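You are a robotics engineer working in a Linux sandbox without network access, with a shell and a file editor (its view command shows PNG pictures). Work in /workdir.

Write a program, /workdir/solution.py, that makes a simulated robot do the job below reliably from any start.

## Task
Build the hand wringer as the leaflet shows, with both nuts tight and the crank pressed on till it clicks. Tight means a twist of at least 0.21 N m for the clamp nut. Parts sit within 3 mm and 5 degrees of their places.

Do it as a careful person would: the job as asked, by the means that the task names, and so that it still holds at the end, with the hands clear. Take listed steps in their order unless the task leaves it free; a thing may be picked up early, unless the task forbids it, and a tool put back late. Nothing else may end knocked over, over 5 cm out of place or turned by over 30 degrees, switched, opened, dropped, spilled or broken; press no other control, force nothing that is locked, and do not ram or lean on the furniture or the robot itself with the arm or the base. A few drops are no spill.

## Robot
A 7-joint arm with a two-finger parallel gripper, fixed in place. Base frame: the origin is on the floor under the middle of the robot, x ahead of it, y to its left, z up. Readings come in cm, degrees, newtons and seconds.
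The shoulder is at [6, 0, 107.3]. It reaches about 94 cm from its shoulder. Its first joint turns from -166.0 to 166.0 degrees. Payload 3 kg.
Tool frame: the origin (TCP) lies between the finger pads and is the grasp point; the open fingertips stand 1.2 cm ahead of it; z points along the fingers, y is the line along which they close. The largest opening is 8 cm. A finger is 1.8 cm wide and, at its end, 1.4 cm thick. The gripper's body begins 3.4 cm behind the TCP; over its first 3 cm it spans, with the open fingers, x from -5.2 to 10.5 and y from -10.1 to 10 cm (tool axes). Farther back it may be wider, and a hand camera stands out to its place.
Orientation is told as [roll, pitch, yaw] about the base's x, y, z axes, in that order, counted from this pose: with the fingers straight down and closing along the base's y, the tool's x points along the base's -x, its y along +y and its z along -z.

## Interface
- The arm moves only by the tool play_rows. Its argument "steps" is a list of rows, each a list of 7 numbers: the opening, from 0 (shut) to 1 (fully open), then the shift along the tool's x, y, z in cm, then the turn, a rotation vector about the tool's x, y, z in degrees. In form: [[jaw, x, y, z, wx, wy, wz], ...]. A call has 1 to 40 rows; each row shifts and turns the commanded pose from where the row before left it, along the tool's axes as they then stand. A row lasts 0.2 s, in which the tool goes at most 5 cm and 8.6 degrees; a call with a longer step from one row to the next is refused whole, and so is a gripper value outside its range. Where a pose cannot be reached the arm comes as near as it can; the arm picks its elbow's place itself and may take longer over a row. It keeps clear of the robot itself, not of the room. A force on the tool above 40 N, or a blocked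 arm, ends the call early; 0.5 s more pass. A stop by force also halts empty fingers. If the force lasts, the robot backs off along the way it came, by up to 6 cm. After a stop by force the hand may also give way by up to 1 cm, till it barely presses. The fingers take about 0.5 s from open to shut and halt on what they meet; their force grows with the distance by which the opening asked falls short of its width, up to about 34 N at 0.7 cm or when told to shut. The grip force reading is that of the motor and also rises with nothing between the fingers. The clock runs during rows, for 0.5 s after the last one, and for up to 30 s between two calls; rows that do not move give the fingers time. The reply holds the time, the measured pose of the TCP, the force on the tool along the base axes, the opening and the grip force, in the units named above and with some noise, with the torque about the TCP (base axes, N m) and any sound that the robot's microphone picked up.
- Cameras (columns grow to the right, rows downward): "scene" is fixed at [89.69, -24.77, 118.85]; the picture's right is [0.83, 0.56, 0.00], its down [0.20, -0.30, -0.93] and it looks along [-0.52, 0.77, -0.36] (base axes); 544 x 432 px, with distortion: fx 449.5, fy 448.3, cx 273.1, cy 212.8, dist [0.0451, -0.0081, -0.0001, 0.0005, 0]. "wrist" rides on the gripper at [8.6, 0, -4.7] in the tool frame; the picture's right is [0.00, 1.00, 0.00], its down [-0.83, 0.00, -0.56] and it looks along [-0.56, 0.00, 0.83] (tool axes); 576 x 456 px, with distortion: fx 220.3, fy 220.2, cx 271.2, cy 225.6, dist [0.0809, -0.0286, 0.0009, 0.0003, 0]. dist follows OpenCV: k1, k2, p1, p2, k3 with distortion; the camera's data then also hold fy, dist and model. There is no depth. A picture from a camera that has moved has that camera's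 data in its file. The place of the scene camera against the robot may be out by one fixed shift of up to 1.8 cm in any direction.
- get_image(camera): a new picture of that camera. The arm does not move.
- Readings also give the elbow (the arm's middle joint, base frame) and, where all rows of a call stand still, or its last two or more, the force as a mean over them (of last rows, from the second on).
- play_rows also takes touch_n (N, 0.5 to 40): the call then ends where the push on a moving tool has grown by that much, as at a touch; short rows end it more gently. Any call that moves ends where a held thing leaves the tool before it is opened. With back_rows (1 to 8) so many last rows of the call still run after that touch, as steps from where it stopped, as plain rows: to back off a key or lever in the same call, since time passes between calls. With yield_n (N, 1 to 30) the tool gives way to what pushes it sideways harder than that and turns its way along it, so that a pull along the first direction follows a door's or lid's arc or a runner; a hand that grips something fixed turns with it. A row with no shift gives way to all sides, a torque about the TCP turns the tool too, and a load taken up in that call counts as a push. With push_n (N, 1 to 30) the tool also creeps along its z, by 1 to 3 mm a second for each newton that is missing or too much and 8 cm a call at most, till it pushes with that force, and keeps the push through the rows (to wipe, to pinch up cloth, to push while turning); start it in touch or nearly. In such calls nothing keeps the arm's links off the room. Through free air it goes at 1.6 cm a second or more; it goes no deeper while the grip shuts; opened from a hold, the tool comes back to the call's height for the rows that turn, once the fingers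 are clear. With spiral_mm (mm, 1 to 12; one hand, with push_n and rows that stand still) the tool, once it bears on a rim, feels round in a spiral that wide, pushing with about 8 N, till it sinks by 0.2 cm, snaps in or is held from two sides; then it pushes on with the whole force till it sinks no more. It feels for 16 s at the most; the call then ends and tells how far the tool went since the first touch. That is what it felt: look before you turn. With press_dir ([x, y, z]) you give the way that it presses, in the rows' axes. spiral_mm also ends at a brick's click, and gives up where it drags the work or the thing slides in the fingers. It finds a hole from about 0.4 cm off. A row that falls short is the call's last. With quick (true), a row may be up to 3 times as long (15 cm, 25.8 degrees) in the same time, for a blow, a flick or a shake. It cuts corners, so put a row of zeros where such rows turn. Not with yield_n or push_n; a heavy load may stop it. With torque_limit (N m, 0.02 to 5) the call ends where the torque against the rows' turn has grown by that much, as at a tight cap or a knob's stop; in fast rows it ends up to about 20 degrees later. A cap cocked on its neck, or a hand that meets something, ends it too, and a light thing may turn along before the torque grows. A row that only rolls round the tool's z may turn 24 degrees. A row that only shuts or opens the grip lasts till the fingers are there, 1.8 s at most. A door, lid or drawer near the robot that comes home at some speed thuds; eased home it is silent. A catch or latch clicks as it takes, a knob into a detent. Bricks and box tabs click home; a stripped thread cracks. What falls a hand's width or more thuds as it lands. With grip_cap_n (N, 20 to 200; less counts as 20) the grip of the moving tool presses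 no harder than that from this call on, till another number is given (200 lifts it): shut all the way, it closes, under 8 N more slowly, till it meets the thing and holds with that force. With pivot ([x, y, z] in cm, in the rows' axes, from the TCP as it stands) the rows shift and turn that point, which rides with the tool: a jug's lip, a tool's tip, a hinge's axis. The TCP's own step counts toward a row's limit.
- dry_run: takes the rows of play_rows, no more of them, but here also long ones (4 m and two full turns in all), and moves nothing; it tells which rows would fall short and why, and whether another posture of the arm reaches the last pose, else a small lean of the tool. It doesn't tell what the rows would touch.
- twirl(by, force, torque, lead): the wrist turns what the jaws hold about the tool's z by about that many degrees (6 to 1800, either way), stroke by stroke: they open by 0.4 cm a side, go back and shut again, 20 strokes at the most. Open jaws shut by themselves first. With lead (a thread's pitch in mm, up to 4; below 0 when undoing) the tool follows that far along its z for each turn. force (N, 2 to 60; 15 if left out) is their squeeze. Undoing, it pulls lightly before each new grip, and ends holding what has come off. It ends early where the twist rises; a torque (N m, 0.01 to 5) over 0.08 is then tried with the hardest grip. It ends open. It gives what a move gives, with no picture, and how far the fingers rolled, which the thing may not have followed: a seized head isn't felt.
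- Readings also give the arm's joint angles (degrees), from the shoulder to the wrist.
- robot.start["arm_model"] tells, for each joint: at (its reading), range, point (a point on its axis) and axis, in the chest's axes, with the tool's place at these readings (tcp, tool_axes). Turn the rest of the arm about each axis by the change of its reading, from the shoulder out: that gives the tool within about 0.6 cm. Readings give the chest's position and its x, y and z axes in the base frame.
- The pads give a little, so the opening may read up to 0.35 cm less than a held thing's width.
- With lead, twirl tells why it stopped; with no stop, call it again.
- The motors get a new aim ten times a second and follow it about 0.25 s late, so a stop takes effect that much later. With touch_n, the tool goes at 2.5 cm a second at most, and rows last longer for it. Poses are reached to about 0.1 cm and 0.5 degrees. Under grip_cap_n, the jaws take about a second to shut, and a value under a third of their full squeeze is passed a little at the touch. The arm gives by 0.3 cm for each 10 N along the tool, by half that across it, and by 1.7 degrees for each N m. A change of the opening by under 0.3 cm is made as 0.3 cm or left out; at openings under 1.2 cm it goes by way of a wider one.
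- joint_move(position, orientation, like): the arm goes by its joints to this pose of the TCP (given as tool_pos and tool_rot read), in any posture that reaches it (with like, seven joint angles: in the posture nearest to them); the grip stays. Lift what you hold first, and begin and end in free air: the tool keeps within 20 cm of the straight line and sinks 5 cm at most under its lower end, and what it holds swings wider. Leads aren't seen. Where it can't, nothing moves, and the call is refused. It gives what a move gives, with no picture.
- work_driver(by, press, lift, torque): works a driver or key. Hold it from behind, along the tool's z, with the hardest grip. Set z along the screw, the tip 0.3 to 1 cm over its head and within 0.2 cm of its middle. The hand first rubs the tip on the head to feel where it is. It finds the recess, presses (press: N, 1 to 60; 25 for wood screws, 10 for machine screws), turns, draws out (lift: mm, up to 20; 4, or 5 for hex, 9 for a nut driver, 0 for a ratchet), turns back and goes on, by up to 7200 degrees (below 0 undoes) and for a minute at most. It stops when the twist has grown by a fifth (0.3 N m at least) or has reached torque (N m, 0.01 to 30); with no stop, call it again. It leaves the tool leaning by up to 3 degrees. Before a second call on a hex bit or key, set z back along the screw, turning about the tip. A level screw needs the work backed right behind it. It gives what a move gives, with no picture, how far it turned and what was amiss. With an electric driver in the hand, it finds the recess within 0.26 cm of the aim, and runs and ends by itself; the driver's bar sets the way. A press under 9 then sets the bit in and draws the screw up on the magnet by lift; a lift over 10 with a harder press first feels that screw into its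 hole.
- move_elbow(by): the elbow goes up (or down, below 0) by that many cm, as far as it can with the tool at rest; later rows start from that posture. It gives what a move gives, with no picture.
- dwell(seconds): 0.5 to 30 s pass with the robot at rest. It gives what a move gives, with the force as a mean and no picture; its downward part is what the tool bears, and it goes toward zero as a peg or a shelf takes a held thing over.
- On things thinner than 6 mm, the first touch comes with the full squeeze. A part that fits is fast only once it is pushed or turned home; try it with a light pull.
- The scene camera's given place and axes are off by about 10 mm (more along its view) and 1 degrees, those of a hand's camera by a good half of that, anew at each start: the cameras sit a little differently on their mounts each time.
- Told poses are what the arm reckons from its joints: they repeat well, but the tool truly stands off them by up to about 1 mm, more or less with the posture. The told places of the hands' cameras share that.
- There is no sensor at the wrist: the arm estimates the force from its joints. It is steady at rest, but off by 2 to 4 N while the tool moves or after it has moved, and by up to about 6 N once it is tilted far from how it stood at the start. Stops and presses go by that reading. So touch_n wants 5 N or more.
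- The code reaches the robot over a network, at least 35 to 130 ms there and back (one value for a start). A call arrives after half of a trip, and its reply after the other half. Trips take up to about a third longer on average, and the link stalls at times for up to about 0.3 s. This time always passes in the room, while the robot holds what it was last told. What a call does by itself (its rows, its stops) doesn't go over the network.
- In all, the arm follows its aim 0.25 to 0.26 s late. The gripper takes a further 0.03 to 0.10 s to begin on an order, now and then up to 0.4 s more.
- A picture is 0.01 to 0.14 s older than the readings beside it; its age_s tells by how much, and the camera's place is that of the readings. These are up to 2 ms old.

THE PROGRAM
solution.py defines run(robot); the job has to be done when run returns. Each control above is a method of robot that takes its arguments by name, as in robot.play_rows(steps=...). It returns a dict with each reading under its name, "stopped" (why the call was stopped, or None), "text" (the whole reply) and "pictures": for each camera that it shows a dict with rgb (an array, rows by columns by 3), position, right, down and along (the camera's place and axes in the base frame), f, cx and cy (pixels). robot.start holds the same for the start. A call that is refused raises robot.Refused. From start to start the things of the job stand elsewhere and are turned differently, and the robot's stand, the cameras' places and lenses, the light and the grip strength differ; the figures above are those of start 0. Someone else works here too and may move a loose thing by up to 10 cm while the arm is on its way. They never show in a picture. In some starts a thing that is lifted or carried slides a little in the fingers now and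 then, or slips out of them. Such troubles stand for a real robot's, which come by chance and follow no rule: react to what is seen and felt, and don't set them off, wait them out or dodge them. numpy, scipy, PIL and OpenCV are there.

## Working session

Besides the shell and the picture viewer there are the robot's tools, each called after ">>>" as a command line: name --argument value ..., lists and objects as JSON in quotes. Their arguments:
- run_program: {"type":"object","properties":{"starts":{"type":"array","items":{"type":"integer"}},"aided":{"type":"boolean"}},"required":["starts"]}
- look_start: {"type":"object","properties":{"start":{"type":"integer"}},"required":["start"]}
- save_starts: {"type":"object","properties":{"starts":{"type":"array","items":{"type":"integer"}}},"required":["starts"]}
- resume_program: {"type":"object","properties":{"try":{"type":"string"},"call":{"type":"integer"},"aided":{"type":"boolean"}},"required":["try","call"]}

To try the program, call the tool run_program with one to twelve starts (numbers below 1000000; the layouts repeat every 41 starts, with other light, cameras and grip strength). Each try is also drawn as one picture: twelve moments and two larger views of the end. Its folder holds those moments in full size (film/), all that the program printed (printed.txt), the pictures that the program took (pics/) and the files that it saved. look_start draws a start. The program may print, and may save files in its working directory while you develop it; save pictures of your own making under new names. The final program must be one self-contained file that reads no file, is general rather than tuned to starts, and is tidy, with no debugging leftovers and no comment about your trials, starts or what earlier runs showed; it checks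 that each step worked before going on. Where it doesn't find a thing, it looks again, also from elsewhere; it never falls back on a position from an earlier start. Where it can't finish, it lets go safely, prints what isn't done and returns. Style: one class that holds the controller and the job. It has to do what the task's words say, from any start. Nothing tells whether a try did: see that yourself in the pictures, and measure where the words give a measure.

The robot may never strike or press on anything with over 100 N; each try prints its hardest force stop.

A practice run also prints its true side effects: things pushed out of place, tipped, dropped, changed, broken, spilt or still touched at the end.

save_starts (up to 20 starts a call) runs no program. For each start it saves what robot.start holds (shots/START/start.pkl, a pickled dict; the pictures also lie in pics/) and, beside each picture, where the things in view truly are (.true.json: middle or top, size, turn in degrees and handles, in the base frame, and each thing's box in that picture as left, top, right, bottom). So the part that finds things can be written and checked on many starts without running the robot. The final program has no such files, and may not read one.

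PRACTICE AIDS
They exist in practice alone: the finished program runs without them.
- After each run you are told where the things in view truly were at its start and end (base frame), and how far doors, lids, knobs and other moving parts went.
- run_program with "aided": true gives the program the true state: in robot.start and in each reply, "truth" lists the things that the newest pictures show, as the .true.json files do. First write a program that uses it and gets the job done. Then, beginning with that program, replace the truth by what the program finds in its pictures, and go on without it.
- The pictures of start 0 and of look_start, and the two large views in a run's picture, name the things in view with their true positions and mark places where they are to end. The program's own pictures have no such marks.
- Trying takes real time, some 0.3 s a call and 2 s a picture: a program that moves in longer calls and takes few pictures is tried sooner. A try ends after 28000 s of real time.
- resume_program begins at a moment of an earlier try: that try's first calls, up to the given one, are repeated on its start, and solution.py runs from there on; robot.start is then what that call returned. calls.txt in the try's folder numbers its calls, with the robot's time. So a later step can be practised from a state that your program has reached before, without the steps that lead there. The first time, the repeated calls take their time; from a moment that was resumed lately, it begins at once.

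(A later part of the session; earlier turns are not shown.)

```bash
cd /workdir && cat src/p0*.py src/p1*.py
```

```text
"""Builds the hand wringer of the leaflet. Lengths are in cm, angles in degrees."""
from collections import namedtuple
from contextlib import suppress
from copy import copy
from functools import lru_cache, partial
from itertools import chain, product
from types import SimpleNamespace

import cv2
import numpy as np
from scipy.spatial import cKDTree
from scipy.spatial.transform import Rotation


# ---------------------------------------------------------------- poses and solids

def pose(point=(0, 0, 0), axes=None):
    T = np.eye(4)
    T[:3, 3] = point
    if axes is not None:
        T[:3, :3] = axes
    return T


def turn(vector):
    return cv2.Rodrigues(np.radians(np.asarray(vector, float)))[0]


def turn_of(axes):
    return np.degrees(cv2.Rodrigues(axes[:3, :3])[0][:, 0])


def shift(x=0, y=0, z=0):
    return pose((x, y, z))


def spin(x=0, y=0, z=0):
    return pose(axes=turn((x, y, z)))


def nudge(six):
    return pose(six[:3], turn(six[3:]))


def inverse(T):
    return pose(-T[:3, :3].T @ T[:3, 3], T[:3, :3].T)


def apply(T, points):
    return np.asarray(points, float) @ T[:3, :3].T + T[:3, 3]


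def apply_all(poses, points):
    poses = np.asarray(poses)
    return points @ poses[:, :3, :3].transpose(0, 2, 1) + poses[:, None, :3, 3]


def apart(A, B):
    """Distance and angle between two poses."""
    return np.linalg.norm(A[:3, 3] - B[:3, 3]), np.linalg.norm(turn_of(inverse(A) @ B))


def blend(A, B, share):
    axes = A[:3, :3] @ turn(share * turn_of(inverse(A) @ B))
    return pose(A[:3, 3] + share * (B[:3, 3] - A[:3, 3]), axes)


def straight(A, B):
    """Poses close together on the straight way from A to B."""
    distance, angle = apart(A, B)
    return [blend(A, B, share) for share in np.linspace(0, 1, 2 + int(max(distance / 2, angle / 7)))]


def lean(T):
    """How far the pose's z stands from the vertical, either way up."""
    return np.degrees(np.arccos(min(1, abs(T[2, 2]))))


def unit(v):
    return v / (np.linalg.norm(v, axis=-1, keepdims=True) + 1e-12)


def cross(a, b):
    return np.array([a[1] * b[2] - a[2] * b[1], a[2] * b[0] - a[0] * b[2], a[0] * b[1] - a[1] * b[0]])


def bearing(v):
    return np.degrees(np.arctan2(v[1], v[0]))


def wrap(angle, low=-180):
    return (angle - low) % 360 + low


Solid = namedtuple("Solid", "round pose half paint")


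def box(x, y, z, paint):
    spans = np.array([x, y, z], float)
    return Solid(False, pose(spans.mean(1)), np.abs(spans[:, 1] - spans[:, 0]) / 2, paint)


def rod(a, b, radius, paint):
    a, b = np.array(a, float), np.array(b, float)
    z = unit(b - a)
    x = unit(np.cross((0, 1, 0) if abs(z[1]) < 0.9 else (1, 0, 0), z))
    half = np.array([radius, radius, np.linalg.norm(b - a) / 2])
    return Solid(True, pose((a + b) / 2, np.c_[x, np.cross(z, x), z]), half, paint)


def placed(T, solids):
    return [Solid(s.round, T @ s.pose, s.half, s.paint) for s in solids]


def skin(solids, gap):
    """Points about `gap` apart on the surfaces of the solids."""
    clouds = []
    for s in solids:
        ticks = [np.linspace(-h, h, int(np.ceil(2 * h / gap)) + 1) for h in s.half]
        if s.round:
            a = np.linspace(0, 2 * np.pi, max(8, int(6.3 * s.half[0] / gap)), endpoint=False)
            rings = [(s.half[0], z) for z in ticks[2]]
            rings += [(s.half[0] / 2, z) for z in ticks[2][[0, -1]]]
            points = np.vstack([np.c_[r * np.cos(a), r * np.sin(a), z + 0 * a] for r, z in rings])
        else:
            points = np.stack(np.meshgrid(*ticks), -1).reshape(-1, 3)
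            points = points[(np.abs(points) > s.half - 1e-6).any(1)]
        clouds.append(apply(s.pose, points))
    return np.vstack(clouds)


def depth_outside(solid, points):
    """Signed distance of each point from the solid."""
    p = np.abs((points - solid.pose[:3, 3]) @ solid.pose[:3, :3])
    if solid.round:
        d = np.c_[np.hypot(p[:, 0], p[:, 1]), p[:, 2]] - solid.half[1:]
    else:
        d = p - solid.half
    return np.linalg.norm(np.maximum(d, 0), axis=1) + np.minimum(d.max(1), 0)


def lowest(solid):
    """The height of the solid's lowest point."""
    up = np.abs(solid.pose[2, :3]) * solid.half
    return solid.pose[2, 3] - (np.hypot(up[0], up[1]) + up[2] if solid.round else up.sum())


def cast(solids, eye, rays):
    """For each ray the index of the first solid that it meets (-1: none), and the distance."""
    reach, first = np.full(len(rays), np.inf), np.full(len(rays), -1)
    for i, s in enumerate(solids):
        p = (eye - s.pose[:3, 3]) @ s.pose[:3, :3]
        d = rays @ s.pose[:3, :3]
        d[np.abs(d) < 1e-9] = 1e-9
        a, b = (-s.half - p) / d, (s.half - p) / d
        enter, leave = np.minimum(a, b).max(1), np.maximum(a, b).min(1)
        if s.round:
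            aa, bb = (d[:, :2] ** 2).sum(1), d[:, :2] @ p[:2]
            root = np.sqrt(np.maximum(bb * bb - aa * (p[:2] @ p[:2] - s.half[0] ** 2), 0))
            enter, leave = np.maximum(enter, (-bb - root) / aa), np.minimum(leave, (root - bb) / aa)
        hit = (enter < leave) & (enter > 0) & (enter < reach)
        reach[hit], first[hit] = enter[hit], i
    return first, reach


def outline(solid, eye, gap):
    """Points and tangents of the outline that the solid shows to the eye."""
    e, h = (eye - solid.pose[:3, 3]) @ solid.pose[:3, :3], solid.half
    points, tangents, lines = [np.zeros((0, 3))], [np.zeros((0, 3))], []
    if solid.round:
        r, away = h[0], np.hypot(e[0], e[1])
        if away > r:
            for a in np.arctan2(e[1], e[0]) + np.array([1, -1]) * np.arccos(r / away):
                lines.append((np.array([r * np.cos(a), r * np.sin(a), 0]), 2))
        a = np.linspace(0, 2 * np.pi, max(8, int(6.3 * r / gap)), endpoint=False)
        c, s = np.cos(a), np.sin(a)
        for end in (1, -1):
            rim = (c * e[0] + s * e[1] > r) != (end * e[2] > h[2])
            points.append(np.c_[r * c, r * s, end * h[2] + 0 * a][rim])
            tangents.append(np.c_[-s, c, 0 * a][rim])
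    else:
        bevel = 0 if solid.paint == "pad" else min(0.08, h.min())
        for k, u, v in product(range(3), (1, -1), (1, -1)):
            i, j = (k + 1) % 3, (k + 2) % 3
            if (u * e[i] > h[i]) != (v * e[j] > h[j]):
                middle, out = np.zeros(3), np.zeros(3)
                middle[[i, j]] = u * (h[i] - bevel), v * (h[j] - bevel)
                out[[i, j]] = middle[j] - e[j], e[i] - middle[i]
                lines.append((middle + bevel * unit(out) * np.sign(out[i] * u + out[j] * v), k))
    for middle, k in lines:
        n = max(1, int(2 * h[k] / gap))
        along = np.eye(3)[k]
        points.append(middle + np.outer((np.arange(n) * 2 + 1) / n - 1, along * h[k]))
        tangents.append(np.tile(along, (n, 1)))
    return apply(solid.pose, np.vstack(points)), np.vstack(tangents) @ solid.pose[:3, :3].T



# ---------------------------------------------------------------- the kit and the robot
# The frame's axes: x along the rollers toward the crank, y toward the studs, z up from the table.

TABLE = 74.0
CHEEK, POST_TOP, SLOT_FOOT = 11.0, 17.2, 5.35
STUD_Y, STUD_TOP = 2.1, 19.8
DRIVE_Z, STUB_END = 8.37, 14.0
PITCH, TIGHT = 1.0, 0.33
SIDES = (1, -1)


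def block(half, flange_top, paint):
    flanges = [box((0.56 * k, 0.92 * k), (-1.5, 1.5), (0.3 - half, flange_top), paint) for k in SIDES]
    return [box((-0.7, 0.7), (-0.75, 0.75), (-half, half), paint), *flanges]


def roller(paint):
    steps = ((9.8, 1.9, paint), (10.3, 1.0, "steel"), (12.2, 0.75, "steel"))
    return [rod((-x, 0, 0), (x, 0, 0), r, p) for x, r, p in steps]


def cheek(side):
    return placed(shift(x=side * CHEEK), [
        box((-0.49, 0.49), (-3.39, -0.87), (1, POST_TOP), "green"),
        box((-0.49, 0.49), (0.87, 3.39), (1, POST_TOP), "green"),
        box((-0.49, 0.49), (-3.2, 3.2), (1, SLOT_FOOT), "green"),
        rod((0, STUD_Y, POST_TOP), (0, STUD_Y, STUD_TOP), 0.3, "steel")])


SHAPES = {
    "frame": [box((-13, 13), (-5.5, 5.5), (0, 1), "green"), *cheek(1), *cheek(-1),
              *placed(shift(z=3) @ spin(x=28), [box((-10.5, 10.5), (-3.7, 3.7), (-0.1, 0.1), "tray")])],
    "leaflet": [*placed(spin(x=54), [box((-21, 21), (0, 32.8), (-0.2, 0), "paper")]),
                box((-20, 20), (12, 19), (0, 15), "stand")],
    "rest": [box((-8.3, 8.3), (-0.7, 0.7), (0, 0.8), "rest"),
             *[box((6.6 * k, 8.3 * k), (-5.8, 5.8), (0, 1.4), "rest") for k in SIDES]],
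    "bronze block": block(1.1, 0.8, "bronze"),
    "drive roller": roller("cream") + [rod((12, 0, 0), (STUB_END, 0, 0), 0.58, "steel")],
    "top roller": roller("blue"),
    "pressure block": block(0.9, 0.9, "red") + [rod((0, 0, 0), (0, 0, z), r, "red")
                                                for z, r in ((1.72, 0.45), (1.9, 0.3))],
    "spring": [rod((0, 0, -0.97), (0, 0, 0.97), 0.73, "wire"), rod((0, 0, -1.2), (0, 0, 1.2), 0.02, "axis")],
    "beam": [box((-12.5, 12.5), (-2.3, 2.3), (-0.6, 0.6), "wood")],
    "nut": [rod((0, 0, -0.3), (0, 0, 0.8), 1.44, "black"), rod((0, 0, -0.8), (0, 0, -0.3), 0.9, "black")],
    "crank": [rod((2.55, 5.6, 0), (6.4, 5.6, 0), 1.0, "red"), rod((2.28, 5.6, 0), (6.68, 5.6, 0), 0.7, "red"),
              box((1.7, 2.22), (0, 6.3), (-0.7, 0.7), "green"), rod((0, 0, 0), (2.2, 0, 0), 1.0, "green")],
}
SKINS = {name: skin(solids, 1.0 if name == "leaflet" else 0.5) for name, solids in SHAPES.items()}

# A pinch: a point of the part, the part's axis along which the jaws shut, the width there, and how far
# the TCP stays behind that point.
Pinch = namedtuple("Pinch", "point axis width back")
# A kind of part: how many there are, its pinches, the turns that leave it looking the same, where it
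# belongs, how far the hand may lean when it puts it there, how far short of its seat it can first catch
# on a rim and how far short it counts as entered, and the share of its outline that shows it for sure.
Kind = namedtuple("Kind", "count pinches twins seat lean mouth entered sure alike slid")

SAME, HALF_TURN = [np.eye(4)], [np.eye(4), spin(z=180)]
ROUND = [spin(z=angle) for angle in range(0, 360, 15)]
MIDDLE = (0, 0, 0)
ROLLER_PINCHES = [Pinch((x, 0, 0), 1, 3.8, 0) for x in (-1.8, 1.8, -3.2, 3.2, -4.6, 4.6)]
BLOCK_PINCHES = [Pinch(MIDDLE, 0, 1.9, 0.8), Pinch(MIDDLE, 1, 3.0, 0.6)]
KINDS = {
    "bronze block": Kind(2, BLOCK_PINCHES + [Pinch(MIDDLE, 2, 2.2, 0.6)], HALF_TURN + [spin(x=180), spin(y=180)],
                         (CHEEK, 0, 6.5), 52, 11.8, 10.8, 0.4, 0.6, 0.15),
    "drive roller": Kind(1, ROLLER_PINCHES, SAME, (0, 0, DRIVE_Z), 22, 9.3, 0.3, 0.42, 0.3, 0.15),
    "top roller": Kind(1, ROLLER_PINCHES, HALF_TURN, (0, 0, 12.12), 22, 5.6, 0.3, 0.6, 0.6, 0.15),
    "pressure block": Kind(2, BLOCK_PINCHES, HALF_TURN, (CHEEK, 0, 13.8), 52, 4.3, 3.3, 0.45, 0.6, 0.15),
    "spring": Kind(2, [Pinch(MIDDLE, 0, 1.5, 0.8)], ROUND + [spin(x=180) @ way for way in ROUND],
                   (CHEEK, 0, 15.9), 52, 1.0, 0.75, 0.38, 0.4, 0.6),
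    "beam": Kind(1, [Pinch((x, 0, 0), 1, 4.6, 0.7) for x in (0, -3, 3, -5, 5)], SAME + [spin(y=180)],
                 (0, 1.02, 17.9), 22, 2.5, 0.3, 0.62, 0.5, 0.15),
    "nut": Kind(2, [Pinch(MIDDLE, 0, 3.0, 0.7), Pinch(MIDDLE, 2, 1.6, 0.6)], ROUND,
                (CHEEK, STUD_Y, 19.3), 3, 1.3, 0.9, 0.48, 0.6, 0.15),
    "crank": Kind(1, [Pinch((5.1, 5.6, 0), 1, 2.0, 0), Pinch((1.93, 2.9, 0), 0, 0.5, 0.3)], SAME,
                  (12.3, 0, DRIVE_Z), 60, 1.7, 1.2, 0.62, 0.6, 0.15),
}


def resting(name, *turns):
    """The ways in which the part can lie on the table, the usual one first."""
    ways = [spin(*way) for way in (MIDDLE, *turns)]
    return [shift(z=-min(map(lowest, placed(way, SHAPES[name])))) @ way for way in ways]


ON_END, ON_FACE, OVER = (90, 0, 0), (0, 90, 0), (180, 0, 0)
RESTING = {
    "top roller": [shift(z=2.7)] + resting("top roller"),
    "drive roller": [shift(z=2.7)] + resting("drive roller"),
    "beam": resting("beam"),
    "crank": resting("crank", OVER),
    "bronze block": resting("bronze block", ON_END, ON_FACE),
    "pressure block": resting("pressure block", ON_END, ON_FACE),
    "nut": resting("nut", ON_END, OVER),
    "spring": resting("spring", ON_END),
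}
STANCES = [np.eye(4), spin(x=90), spin(x=-90), spin(y=90), spin(y=-90), spin(x=180)]
BEAM_HOLES = [(side * CHEEK, 1.09, 0.55) for side in SIDES]
STEPS = [(name, side) for name, kind in KINDS.items() for side in SIDES[:kind.count]]

# Views for the hand camera: the point looked at, the heading from the frame's y, the dip and the distance.
SURVEY = [((-3, 0, 6), -65, 62, 32), ((-32, -2, 0), -15, 75, 40), ((0, 6, 4), 0, 85, 33),
          ((22, -4, 0), 10, 75, 38), ((3, 0, 6), 75, 62, 32)]
WIDER_SURVEY = [((x, y, 0), heading, 75, 36) for x, y, heading in (
    (0, -18, 20), (28, -14, 60), (36, 8, 40), (18, 10, 70), (-18, 10, -60), (-38, 8, -30), (-30, -16, -50))]

DOWN = np.diag([-1.0, 1.0, -1.0])
CAMERA = pose((8.59, 0, -4.7), turn((0, -34.18, 0)) @ turn((0, 0, 90)))
PALM = [box((-1.9, 1.9), (-10.1, 10.0), (-6.4, -3.4), "hand"),
        box((-2.4, 2.4), (-10.2, 10.1), (-10.4, -6.4), "hand"),
        box((-5.2, -2), (-2.1, 2.1), (-8.2, -4.4), "hand"),
        *placed(CAMERA, [box((-1.3, 1.3), (-1.25, 1.25), (-3.1, -0.7), "hand")]),
        rod((9, 0, -6.9), (2.5, 0, -10), 0.65, "hand"),
        box((-3.2, 3.2), (-9.2, 0), (-14.5, -10.4), "hand"),
        box((-1.2, 1.2), (0, 10.8), (-12.5, -8), "hand"),
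        rod((0, 0, -8), (0, 0, -10), 3.3, "hand"),
        rod((0, 0, -10), (0, 0, -26), 4.5, "hand")]
FOREARM = [rod((0, 2, 0), (0, 12.6, 0), 5.5, "arm"), rod((0, 0, -26), (0, 0, -17), 5.6, "arm"),
           rod((0, 8, -19), (0, 9.5, -3), 3.8, "arm")]
WRIST = [rod((0, -4.7, 0), (0, 5, 0), 5.0, "arm"), box((-8.8, 0), (-4.7, 4.6), (-4.8, 4.8), "arm")]
HOVER, OPEN_AIR = (0, 0, 6), 40
SEARCH = [0.14 * np.array([0.866 * i, j + i / 2]) for i, j in product(range(-3, 4), repeat=2) if abs(i + j) < 4]
MARGINS = {"pad": 0.1, "finger": 0.1, "hand": 0.25, "arm": 0.9}


@lru_cache
def fingers(width):
    solids = []
    for k in SIDES:
        solids += placed(shift(y=k * width / 2), [
            box((-0.88, 0.88), (0, 0.85 * k), (-0.45, 1.15), "pad"),
            box((-0.88, 0.88), (0.85 * k, 1.42 * k), (-0.45, 1.15), "finger"),
            *placed(shift(0, 1.42 * k, -0.45) @ spin(x=26 * k), [box((-1, 1), (-0.9 * k, 0), (-2.7, 0), "finger")]),
            box((-1.05, 1.05), (1.2 * k, 2.65 * k), (-3.4, -2.8), "finger")])
    return solids


@lru_cache(8)
def cloud_of(places):
    """A search tree of the points on the things with these names and flattened poses."""
    return cKDTree(np.vstack([np.zeros((1, 3))] + [apply(np.reshape(T, (4, 4)), SKINS[name]) for name, T in places]))


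def thing(name, T, seen=True):
    return SimpleNamespace(name=name, pose=T, loose=name in KINDS, seen=seen)


def shape_of(item):
    return placed(item.pose, SHAPES[item.name])
```

```bash
cd /workdir && cat src/p2*.py src/p3*.py
```

```text
# ---------------------------------------------------------------- pictures

def through_lens(view, xy):
    k1, k2, p1, p2, k3 = view.dist
    x, y = xy[..., 0], xy[..., 1]
    r = x * x + y * y
    gain = 1 + r * (k1 + r * (k2 + r * k3))
    return np.stack([x * gain + 2 * p1 * x * y + p2 * (r + 2 * x * x),
                     y * gain + p1 * (r + 2 * y * y) + 2 * p2 * x * y], -1)


def project(view, points, camera=None):
    camera = view.pose if camera is None else camera
    q = (np.asarray(points, float) - camera[:3, 3]) @ camera[:3, :3]
    xy = q[..., :2] / np.maximum(q[..., 2:], 1e-3)
    outside = (xy ** 2).sum(-1, keepdims=True) > 2.6
    return np.where(outside, 9 * unit(xy), through_lens(view, xy)) * view.focal + view.centre


def rays_at(view, pixels):
    seen = (np.asarray(pixels, float) - view.centre) / view.focal
    xy = seen.copy()
    for _ in range(7):
        xy = np.clip(xy + seen - through_lens(view, xy), -1.4, 1.4)
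    return unit(np.concatenate([xy, np.ones_like(xy[..., :1])], -1) @ view.pose[:3, :3].T)


def on_level(view, pixels, height):
    """Where the pixels' rays meet the level plane at that height."""
    rays, eye = rays_at(view, pixels), view.pose[:3, 3]
    return eye + rays * (height - eye[2]) / np.minimum(rays[..., 2:], -1e-3)


def in_picture(view, pixels, margin=5):
    size = np.array(view.rgb.shape[1::-1])
    return ((pixels > margin) & (pixels < size - 1 - margin)).all(-1)


def sample(image, pixels):
    """The image's values at fractional pixels; 0 outside it."""
    flat = np.clip(pixels.reshape(-1, 2), -9, 9999).astype(np.float32)
    grid = np.vstack([flat, np.zeros((-len(flat) % 512 or 512, 2), np.float32)]).reshape(-1, 512, 2)
    values = cv2.remap(image, grid, None, cv2.INTER_LINEAR)
    return values.reshape(-1, *image.shape[2:])[:len(flat)].reshape(pixels.shape[:-1] + image.shape[2:])


def ramp(x, zero, one):
    return np.clip((x - zero) / (one - zero), 0, 1)


def tones(rgb):
    """Logarithms of red over green, of green over blue and of the brightness."""
    r, g, b = np.moveaxis(cv2.GaussianBlur(rgb, (0, 0), 0.7) + 6, -1, 0)
    return np.dstack([np.log(r / g), np.log(g / b), np.log((r + g + b) / 3)])


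def greyness(rg, gb, zero, one):
    return ramp(gb + 0.5 * rg, zero, one) * ramp(rg, -0.24, -0.15) * ramp(rg, 0.2, 0.1)


# How much a pixel looks like each paint, from 0 to 1, by its tones counted from the table's.
PAINTS = {
    "green": lambda rg, gb, light: ramp(rg, -0.14, -0.32) * ramp(gb, -0.3, -0.18),
    "red": lambda rg, gb, light: ramp(rg - 0.5 * gb, 0.3, 0.6),
    "blue": lambda rg, gb, light: ramp(gb, -0.22, -0.4) * ramp(rg, -0.12, -0.25),
    "bronze": lambda rg, gb, light: (ramp(gb + 0.5 * rg + 0.12 * np.minimum(light, 0), 0.12, 0.36)
                                     * ramp(rg - gb, 0.3, 0.1)),
    "black": lambda rg, gb, light: (ramp(light, -0.4, -0.75) * ramp(np.abs(rg + 0.05), 0.25, 0.15)
                                    * ramp(gb, 0.06, -0.02) * ramp(gb, -0.44, -0.32)),
    "wood": lambda rg, gb, light: ramp(rg + gb, 0.07, 0.17) * ramp(rg - gb, 0.35, 0.2),
    "cream": lambda rg, gb, light: greyness(rg, gb, -0.012, -0.05) * ramp(light, -0.7, -0.4),
    "steel": lambda rg, gb, light: greyness(rg, gb, -0.04, -0.1),
    "wire": lambda rg, gb, light: greyness(rg, gb, -0.03, -0.08),
    "paper": lambda rg, gb, light: greyness(rg, gb, -0.04, -0.1),
    "bright": lambda rg, gb, light: 3.5 * np.maximum(light, -0.45),
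}


def likeness(view, paint):
    if paint not in view.masks:
        view.masks[paint] = PAINTS[paint](*np.moveaxis(tones(view.rgb) - view.table, -1, 0)).astype(np.float32)
    return view.masks[paint]


def covered(view, solids):
    """The pixels that the solids cover, with a small rim."""
    mask = np.zeros(view.rgb.shape[:2], np.uint8)
    for s in solids:
        points = skin([s], 2.5)
        points = points[(points - view.pose[:3, 3]) @ view.pose[:3, 2] > 0.5]
        if len(points):
            cv2.fillConvexPoly(mask, cv2.convexHull(np.rint(project(view, points)).astype(np.int32)), 1)
    return cv2.dilate(mask, np.ones((5, 5))) > 0


def patches(view, paint, known):
    """The borders of the patches of that paint which neither the hand nor a known solid explains."""
    mask = ((likeness(view, paint) > 0.5) & ~covered(view, view.hand + known)).astype(np.uint8)
    mask = cv2.morphologyEx(mask, cv2.MORPH_CLOSE, np.ones((3, 3)))
    borders = cv2.findContours(mask, cv2.RETR_LIST, cv2.CHAIN_APPROX_NONE)[0]
    return [border[:, 0] for border in borders if cv2.contourArea(border, True) < -6]


def filled(view, solids, poses):
    """For each pose, how well the picture shows the solids' paints where they would then be."""
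    shares = []
    for paint in {s.paint for s in solids} & set(PAINTS):
        points = skin([s for s in solids if s.paint == paint], 0.8)
        pixels = project(view, apply_all(poses, points[::1 + len(points) // 90]))
        shares.append(sample(likeness(view, paint), pixels).mean(1))
    return np.mean(shares, 0)


def painted(view, solids, others):
    """How much like the first solid's paint each pixel looks in which a solid of that paint should show."""
    own = [s for s in solids if s.paint == solids[0].paint]
    near = covered(view, own)
    pixels = np.argwhere(near)[:, ::-1]
    mask = np.zeros(near.shape, np.uint8)
    if len(pixels):
        everything = own + [s for s in solids if s.paint != solids[0].paint] + [*others, *view.hand]
        first = cast(everything, view.pose[:3, 3], rays_at(view, pixels))[0]
        mask[near] = (0 <= first) & (first < len(own))
    return likeness(view, solids[0].paint)[cv2.erode(mask, np.ones((3, 3))) > 0]


def visible_outline(view, solids, others):
    """Outline points of the solids that nothing hides, their pixels, normals and paints."""
    eye = view.pose[:3, 3]
    points, tangents, owners = [], [], []
    for i, s in enumerate(solids):
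        if s.paint in PAINTS:
            p, t = outline(s, eye, 3 * np.linalg.norm(s.pose[:3, 3] - eye) / view.focal[0])
            shown = in_picture(view, project(view, p), 7)
            points.append(p[shown]), tangents.append(t[shown]), owners.append(np.full(shown.sum(), i))
    points, tangents, owners = np.vstack(points), np.vstack(tangents), np.concatenate(owners)
    pixels = project(view, points)
    normals = unit(project(view, points + 0.01 * tangents) - pixels)[:, ::-1] * (1, -1)
    middles = np.array([s.pose[:3, 3] for s in solids])[owners]
    outward = pixels - project(view, points + 0.02 * (middles - points))
    normals *= np.sign((outward * normals).sum(1))[:, None]
    everything = list(solids) + list(others)
    names = np.array([s.paint for s in everything] + [""])
    probes = np.vstack([pixels + step * normals for step in (-1.5, 1.0, 2.5)])
    first, reach = (a.reshape(3, -1) for a in cast(everything, eye, rays_at(view, probes)))
    behind = reach[1:] > np.linalg.norm(points - eye, axis=1) - 0.3
    free = (first[0] == owners) & (behind & (names[first[1:]] != names[owners])).all(0)
    return points[free], pixels[free], normals[free], names[owners[free]]


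def find_edges(view, paint, pixels, normals, reach):
    """Where the paint ends along each normal, to a fraction of a pixel, and whether it does."""
    steps = np.arange(-reach - 3, reach + 3.01, 0.5)
    line = pixels[:, None] + steps[None, :, None] * normals[:, None]
    band = np.stack([line + k * (normals[:, ::-1] * (1, -1))[:, None] for k in (-1, 0, 1)])
    alike = sample(likeness(view, "bright" if paint == "cream" else paint), band).mean(0)
    colours = sample(view.rgb, band).mean(0)
    k, rows = np.arange(6, len(steps) - 6), np.arange(len(pixels))
    drop = sum(alike[:, k - d] - alike[:, k + d] for d in (2, 3, 4)) / 3
    best = (drop * (1 - 0.3 * (steps[k] / reach) ** 2)).argmax(1)
    found, at = drop[rows, best] > 0.45, k[best]
    for _ in range(2):
        window = colours[rows[:, None], at[:, None] + np.arange(-4, 5)]
        change = window[:, 0] - window[:, -1]
        contrast = (change ** 2).sum(1) + 1e-6
        share = np.clip(((window - window[:, -1:]) * change[:, None]).sum(2) / contrast[:, None], 0, 1)
        offset = steps[at] - 2.25 + share.sum(1) / 2
        at = np.clip(np.rint((offset - steps[0]) * 2).astype(int), 4, len(steps) - 5)
    edges = pixels + offset[:, None] * normals
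    return edges, found & (contrast > 15 ** 2) & in_picture(view, edges, 3)


def match_outline(view, solids, others, reach):
    """Model points, their edges in the picture with normals, and how many were looked for."""
    points, pixels, normals, names = visible_outline(view, solids, [*others, *view.hand])
    found = np.zeros(len(points), bool)
    for paint in set(names):
        m = names == paint
        pixels[m], found[m] = find_edges(view, paint, pixels[m], normals[m], reach)
    return points[found], pixels[found], normals[found], len(points)


def solve(misfit, start, sigma, scale):
    """Robust least squares on pixel errors, with parameters that lie about `sigma` from zero."""
    x, sigma = np.array(start, float), np.asarray(sigma, float)
    for _ in range(2):
        error = misfit(x)
        slopes = np.stack([(misfit(x + 1e-3 * e) - error) / 1e-3 for e in np.eye(len(x))], 1)
        change = np.zeros(len(x))
        for width in scale * np.array([3, 2, 1.3, 1, 1]):
            weights = 1 / (1 + ((error + slopes @ change) / width) ** 2) / (2 * scale) ** 2
            normal = slopes.T @ (slopes * weights[:, None]) + np.diag(sigma ** -2)
            change = -np.linalg.solve(normal, slopes.T @ (error * weights) + x / sigma ** 2)
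        x += change
    return x



class WringerJob:
    """The controller and the job. A step that does not work out raises RuntimeError."""

    def __init__(self, robot):
        self.robot = robot
        self.arm = robot.start["arm_model"]
        self.chest = np.array(robot.start["chest position"], float)
        self.shoulder = self.chest + self.arm["point"][0]
        points, axes = np.array(self.arm["point"], float), unit(np.array(self.arm["axis"], float))
        self.hinges = np.dstack([np.c_[points, np.ones(7)], np.c_[axes, np.zeros(7)]])
        self.twists = np.array([np.r_[np.c_[np.cross(np.eye(3), a), np.cross(p, a)], np.zeros((1, 4))]
                                for p, a in zip(points, axes)])
        self.flange = pose(self.arm["tcp"], np.array(self.arm["tool_axes"]).T)
        self.jaw = 8.0
        self.mount = np.eye(4)
        self.table, self.table_tone = TABLE, None
        self.frame, self.things = None, []
        self.held, self.in_hand, self.way_back = None, None, None
        self.awkward, self.clicked = [], False
        self.cloud, self.ground = cloud_of(()), None
        self.sync(robot.start)

    # ------------------------------------------------------------ the arm's geometry

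    def forward(self, joints):
        """The tool's pose, and a point and the axis of each joint, at these joint angles."""
        angles = np.radians(np.subtract(joints, self.arm["at"]))[:, None, None]
        links = [pose(self.chest)]
        for T in np.eye(4) + np.sin(angles) * self.twists + (1 - np.cos(angles)) * (self.twists @ self.twists):
            links.append(links[-1] @ T)
        points, axes = (np.array(links[:7])[:, :3] @ self.hinges).transpose(2, 0, 1)
        return links[7] @ self.flange, points, axes

    def follow(self, joints, T, margin=4, elbow_fixed=False):
        """The joint angles that the arm takes from `joints` to reach T, or None near its limits."""
        q = np.array(joints, float)
        for _ in range(25):
            tool, points, axes = self.forward(q)
            error = np.concatenate([T[:3, 3] - tool[:3, 3], 0.4 * turn_of(T[:3, :3] @ tool[:3, :3].T)])
            if np.linalg.norm(error) < 0.05:
                low, high = np.array(self.arm["range"]).T
                return q if (q > low + margin).all() and (q < high - margin).all() and q[3] > 33 + margin else None
            slopes = np.vstack([np.radians(cross(axes.T, (tool[:3, 3] - points).T)), 0.4 * axes.T])
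            slopes[:, 2] *= not elbow_fixed
            change = np.linalg.solve(slopes.T @ slopes + 1e-4 * np.eye(7), slopes.T @ error)
            q += change * min(1, 25 / np.abs(change).max())
        return None

    def posture(self, T, elbow=0):
        """Joint angles with the elbow on top, swung by about that angle, that reach T well, or None."""
        c = self.polar(T)
        if np.linalg.norm(apply(T, (0, 0, -20.7)) - self.shoulder) > 81:
            return None
        return self.follow([c[0] - 0.7 * elbow, c[1] - 35, elbow, 170 - 1.1 * c[1], 0, 60, -c[5]], T, 8, True)

    def polar(self, T):
        """A pose as bearing from the shoulder, radius, height, lean (two angles) and twist."""
        way = T[:3, 3] - self.shoulder
        R = turn((0, 0, -bearing(way))) @ T[:3, :3] @ DOWN
        tilt = unit(np.cross((0, 0, 1), R[:, 2])) * np.degrees(np.arccos(np.clip(R[2, 2], -1, 1)))
        twist = wrap(turn_of(turn(-tilt) @ R)[2], -135)
        return np.array([bearing(way), np.hypot(way[0], way[1]), T[2, 3], tilt[0], tilt[1], twist])

    def swing(self, start, goal):
        """Poses from start to goal round the shoulder, the wrist turning the way that it can."""
        a, b = self.polar(start), self.polar(goal)
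        n = 2 + int(max(apart(start, goal)[0] / 2.5, np.abs(b - a)[3:].max() / 8))
        return [shift(*self.shoulder[:2]) @ spin(z=c[0])
                @ pose((c[1], 0, c[2]), turn((c[3], c[4], 0)) @ turn((0, 0, c[5])) @ DOWN)
                for c in np.linspace(a, b, n)]

    def raised(self, T, height, inward):
        rise = max(0, height - T[2, 3])
        return shift(*(rise * inward * unit(self.shoulder[:2] - T[:2, 3])), rise) @ T

    # ------------------------------------------------------------ keeping clear

    def map_room(self, without=None):
        """Notes where everything stands, for the checks that follow."""
        things = [t for t in self.things if t.seen and t is not without and t is not self.held]
        self.cloud = cloud_of(tuple((t.name, tuple(t.pose.flat)) for t in things))

    def gap(self, solids):
        """The least room, beyond their margins, between the solids and the table or anything on it."""
        margins = np.array([MARGINS.get(s.paint, 0) for s in solids])
        middles = np.array([s.pose[:3, 3] for s in solids])
        sizes = np.linalg.norm([s.half for s in solids], axis=1) + margins
        least = min([3.0] + [lowest(solids[i]) - self.table - margins[i]
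                             for i in np.flatnonzero(middles[:, 2] - sizes < self.table + 3)])
        bounds = self.cloud.query(middles, distance_upper_bound=sizes.max() + 3)[0] - sizes
        for i in np.argsort(bounds):
            if bounds[i] < least:
                near = self.cloud.data[self.cloud.query_ball_point(middles[i], sizes[i] + least, return_sorted=False)]
                least = depth_outside(solids[i], near).min(initial=least + margins[i]) - margins[i]
        return least

    def arm_gap(self, joints, jaw, load=()):
        """The gap of the arm and of its load, which is given in the tool's axes."""
        tool, points, axes = self.forward(joints)
        solids = placed(tool, [*PALM, *fingers(jaw), *load])
        for axis, link in ((axes[4], FOREARM), (axes[6], WRIST)):
            solids += placed(pose(points[5], np.array([cross(axes[5], axis), axes[5], axis]).T), link)
        return self.gap(solids)

    def trace(self, joints, path, jaw, load=(), spare=0.0, slack=0.0):
        """The joint angles at the path's end, or None if the arm can't follow it and keep clear.

        Away from the path's ends it keeps `spare` more room; `slack` is what may be missing anywhere."""
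        marks = np.r_[0, np.cumsum([max(d, a / 6) for d, a in map(apart, path, path[1:])])]
        for T, mark in zip(path[1:], marks[1:]):
            joints = self.follow(joints, T, 4 - 8 * slack)
            wanted = np.clip(0.15 * min(mark, marks[-1] - mark) - 0.3, 0, spare) - slack
            if joints is None or self.arm_gap(joints, jaw, load) < wanted:
                return None
        return joints

    def way_up(self, joints, start, jaw, load=(), slack=0.0):
        """A clear path from the pose up to where nothing stands, and the joint angles there; or None."""
        for first, inward in product((0, 9, 18), (0, 0.35, 0.7, -0.45)):
            corner = shift(z=first) @ start
            path = straight(start, corner) + straight(corner, self.raised(corner, self.table + OPEN_AIR, inward))
            end = self.trace(joints, path, jaw, load, 0.8, slack) if inward or not first else None
            if end is not None:
                return path, end
        return None

    # ------------------------------------------------------------ moving

    def read(self, reply):
        axes = Rotation.from_euler("xyz", reply["tool_rot"], degrees=True).as_matrix() @ DOWN
        self.reply, self.tool, self.width = reply, pose(reply["tool_pos"], axes), reply["width"]
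        self.joints = np.array(reply["joint angles"], float)
        self.clicked |= any(word in str(reply.get("heard")) for word in ("snap", "click"))

    def sync(self, reply):
        """Reads a reply after which the arm aims at where it stands."""
        self.read(reply)
        self.aim = self.tool

    def play(self, poses, **options):
        """Runs one row per pose; tells why the arm stopped early, or None."""
        for i in range(0, len(poses), 40):
            rows = []
            for T in poses[i:i + 40]:
                step, self.aim = inverse(self.aim) @ T, T
                rows.append([float(v) for v in (self.jaw / 8, *step[:3, 3], *turn_of(step))])
            self.read(self.robot.play_rows(steps=rows, **options))
            distance, angle = apart(self.aim, self.tool)
            stopped = self.reply["stopped"] or (distance > 1.5 and "the arm fell short") or None
            strayed = stopped or distance > 0.4 or angle > 1.5 or set(options) - {"touch_n"}
            self.aim = self.tool if strayed else blend(self.aim, self.tool, 0.15)
            if stopped:
                return stopped
        return None

    @staticmethod
    def paced(path, speed):
        """Rows' poses along a path of close poses: at most `speed` cm a row, easing in and out."""
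        marks = np.r_[0, np.cumsum([max(d / speed, a / min(8, 4 * speed), 1e-6)
                                    for d, a in map(apart, path, path[1:])])]
        if marks[-1] < 1e-3:
            return []
        n = int(np.ceil(marks[-1])) + (2 if marks[-1] > 1.5 and speed > 0.5 else 0)
        weights = np.minimum(1, np.minimum(np.arange(n) + 0.5, n - 0.5 - np.arange(n)) / (2 if speed > 0.5 else 0.5))
        at = np.interp(np.cumsum(weights) / weights.sum() * marks[-1], marks, np.arange(len(path)))
        index = np.minimum(at.astype(int), len(path) - 2)
        return [blend(path[i], path[i + 1], a - i) for i, a in zip(index, at)]

    def line(self, goal, speed=1.5):
        """Goes straight through free air."""
        self.go([self.aim, goal], speed=speed)

    def feel(self, goal, speed=0.3, force=6):
        """Goes straight and slowly; tells whether it touched something on the way."""
        start, way = self.aim, (goal - self.aim)[:3, 3]
        stopped = self.play(self.paced([start, goal], speed), touch_n=force)
        if stopped and "as much as was asked" not in stopped:
            raise RuntimeError(stopped)
        if stopped:
            self.aim = blend(start, goal, (self.tool - start)[:3, 3] @ way / (way @ way))
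        return bool(stopped)

    def set_jaw(self, opening):
        self.jaw = float(np.clip(opening, 0, 8))
        self.play([self.aim] * 3)

    def go(self, *paths, speed=2.4):
        stopped = self.play([T for path in paths for T in self.paced(path, speed)])
        if stopped:
            raise RuntimeError(stopped)

    def load(self):
        return placed(self.in_hand, SHAPES[self.held.name]) if self.held else []

    def travel(self, goal, like, then=None):
        """Goes to the goal by the lowest clear way, in a posture that can go straight on to `then`.

        Where no low way gives such a posture, it goes high up and changes to the posture `like` there."""
        self.map_room()
        jaw, load = self.width if self.held else self.jaw, self.load()
        low = max(self.aim[2, 3], goal[2, 3])
        for height, inward in product(np.arange(low, max(low + 1, self.table + OPEN_AIR), 4), (0, 0.35, 0.7)):
            a, b = self.raised(self.aim, height, inward), self.raised(goal, height, inward)
            legs = [straight(self.aim, a), self.swing(a, b), straight(b, goal)]
            end = self.trace(self.joints, sum(legs, []), max(jaw, self.width), load, 2.0, 0.05)
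            if end is not None:
                onward = then is None or self.trace(end, straight(goal, then), jaw) is not None
                if onward and abs(end[2] - like[2]) < 35 and self.way_up(end, goal, jaw, load):
                    return self.go(*legs)
                break
        out, back = (next(filter(None, (self.way_up(*where, jaw, load, slack) for slack in (0, 0.15, 0.4))), None)
                     for where in ((self.joints, self.aim), (like, goal)))
        if not (out and back):
            raise RuntimeError("no clear way")
        self.go(out[0])
        self.change_posture(back[0][-1], back[1])
        if np.abs(self.joints - back[1]).max() > 6 and self.trace(self.joints, back[0][::-1], jaw, load) is None:
            raise RuntimeError("the arm did not take the posture")
        return self.go(back[0][::-1])

    def change_posture(self, T, like):
        angles = Rotation.from_matrix(T[:3, :3] @ DOWN).as_euler("xyz", degrees=True)
        self.sync(self.robot.joint_move(position=T[:3, 3].tolist(), orientation=angles.tolist(), like=like.tolist()))
```

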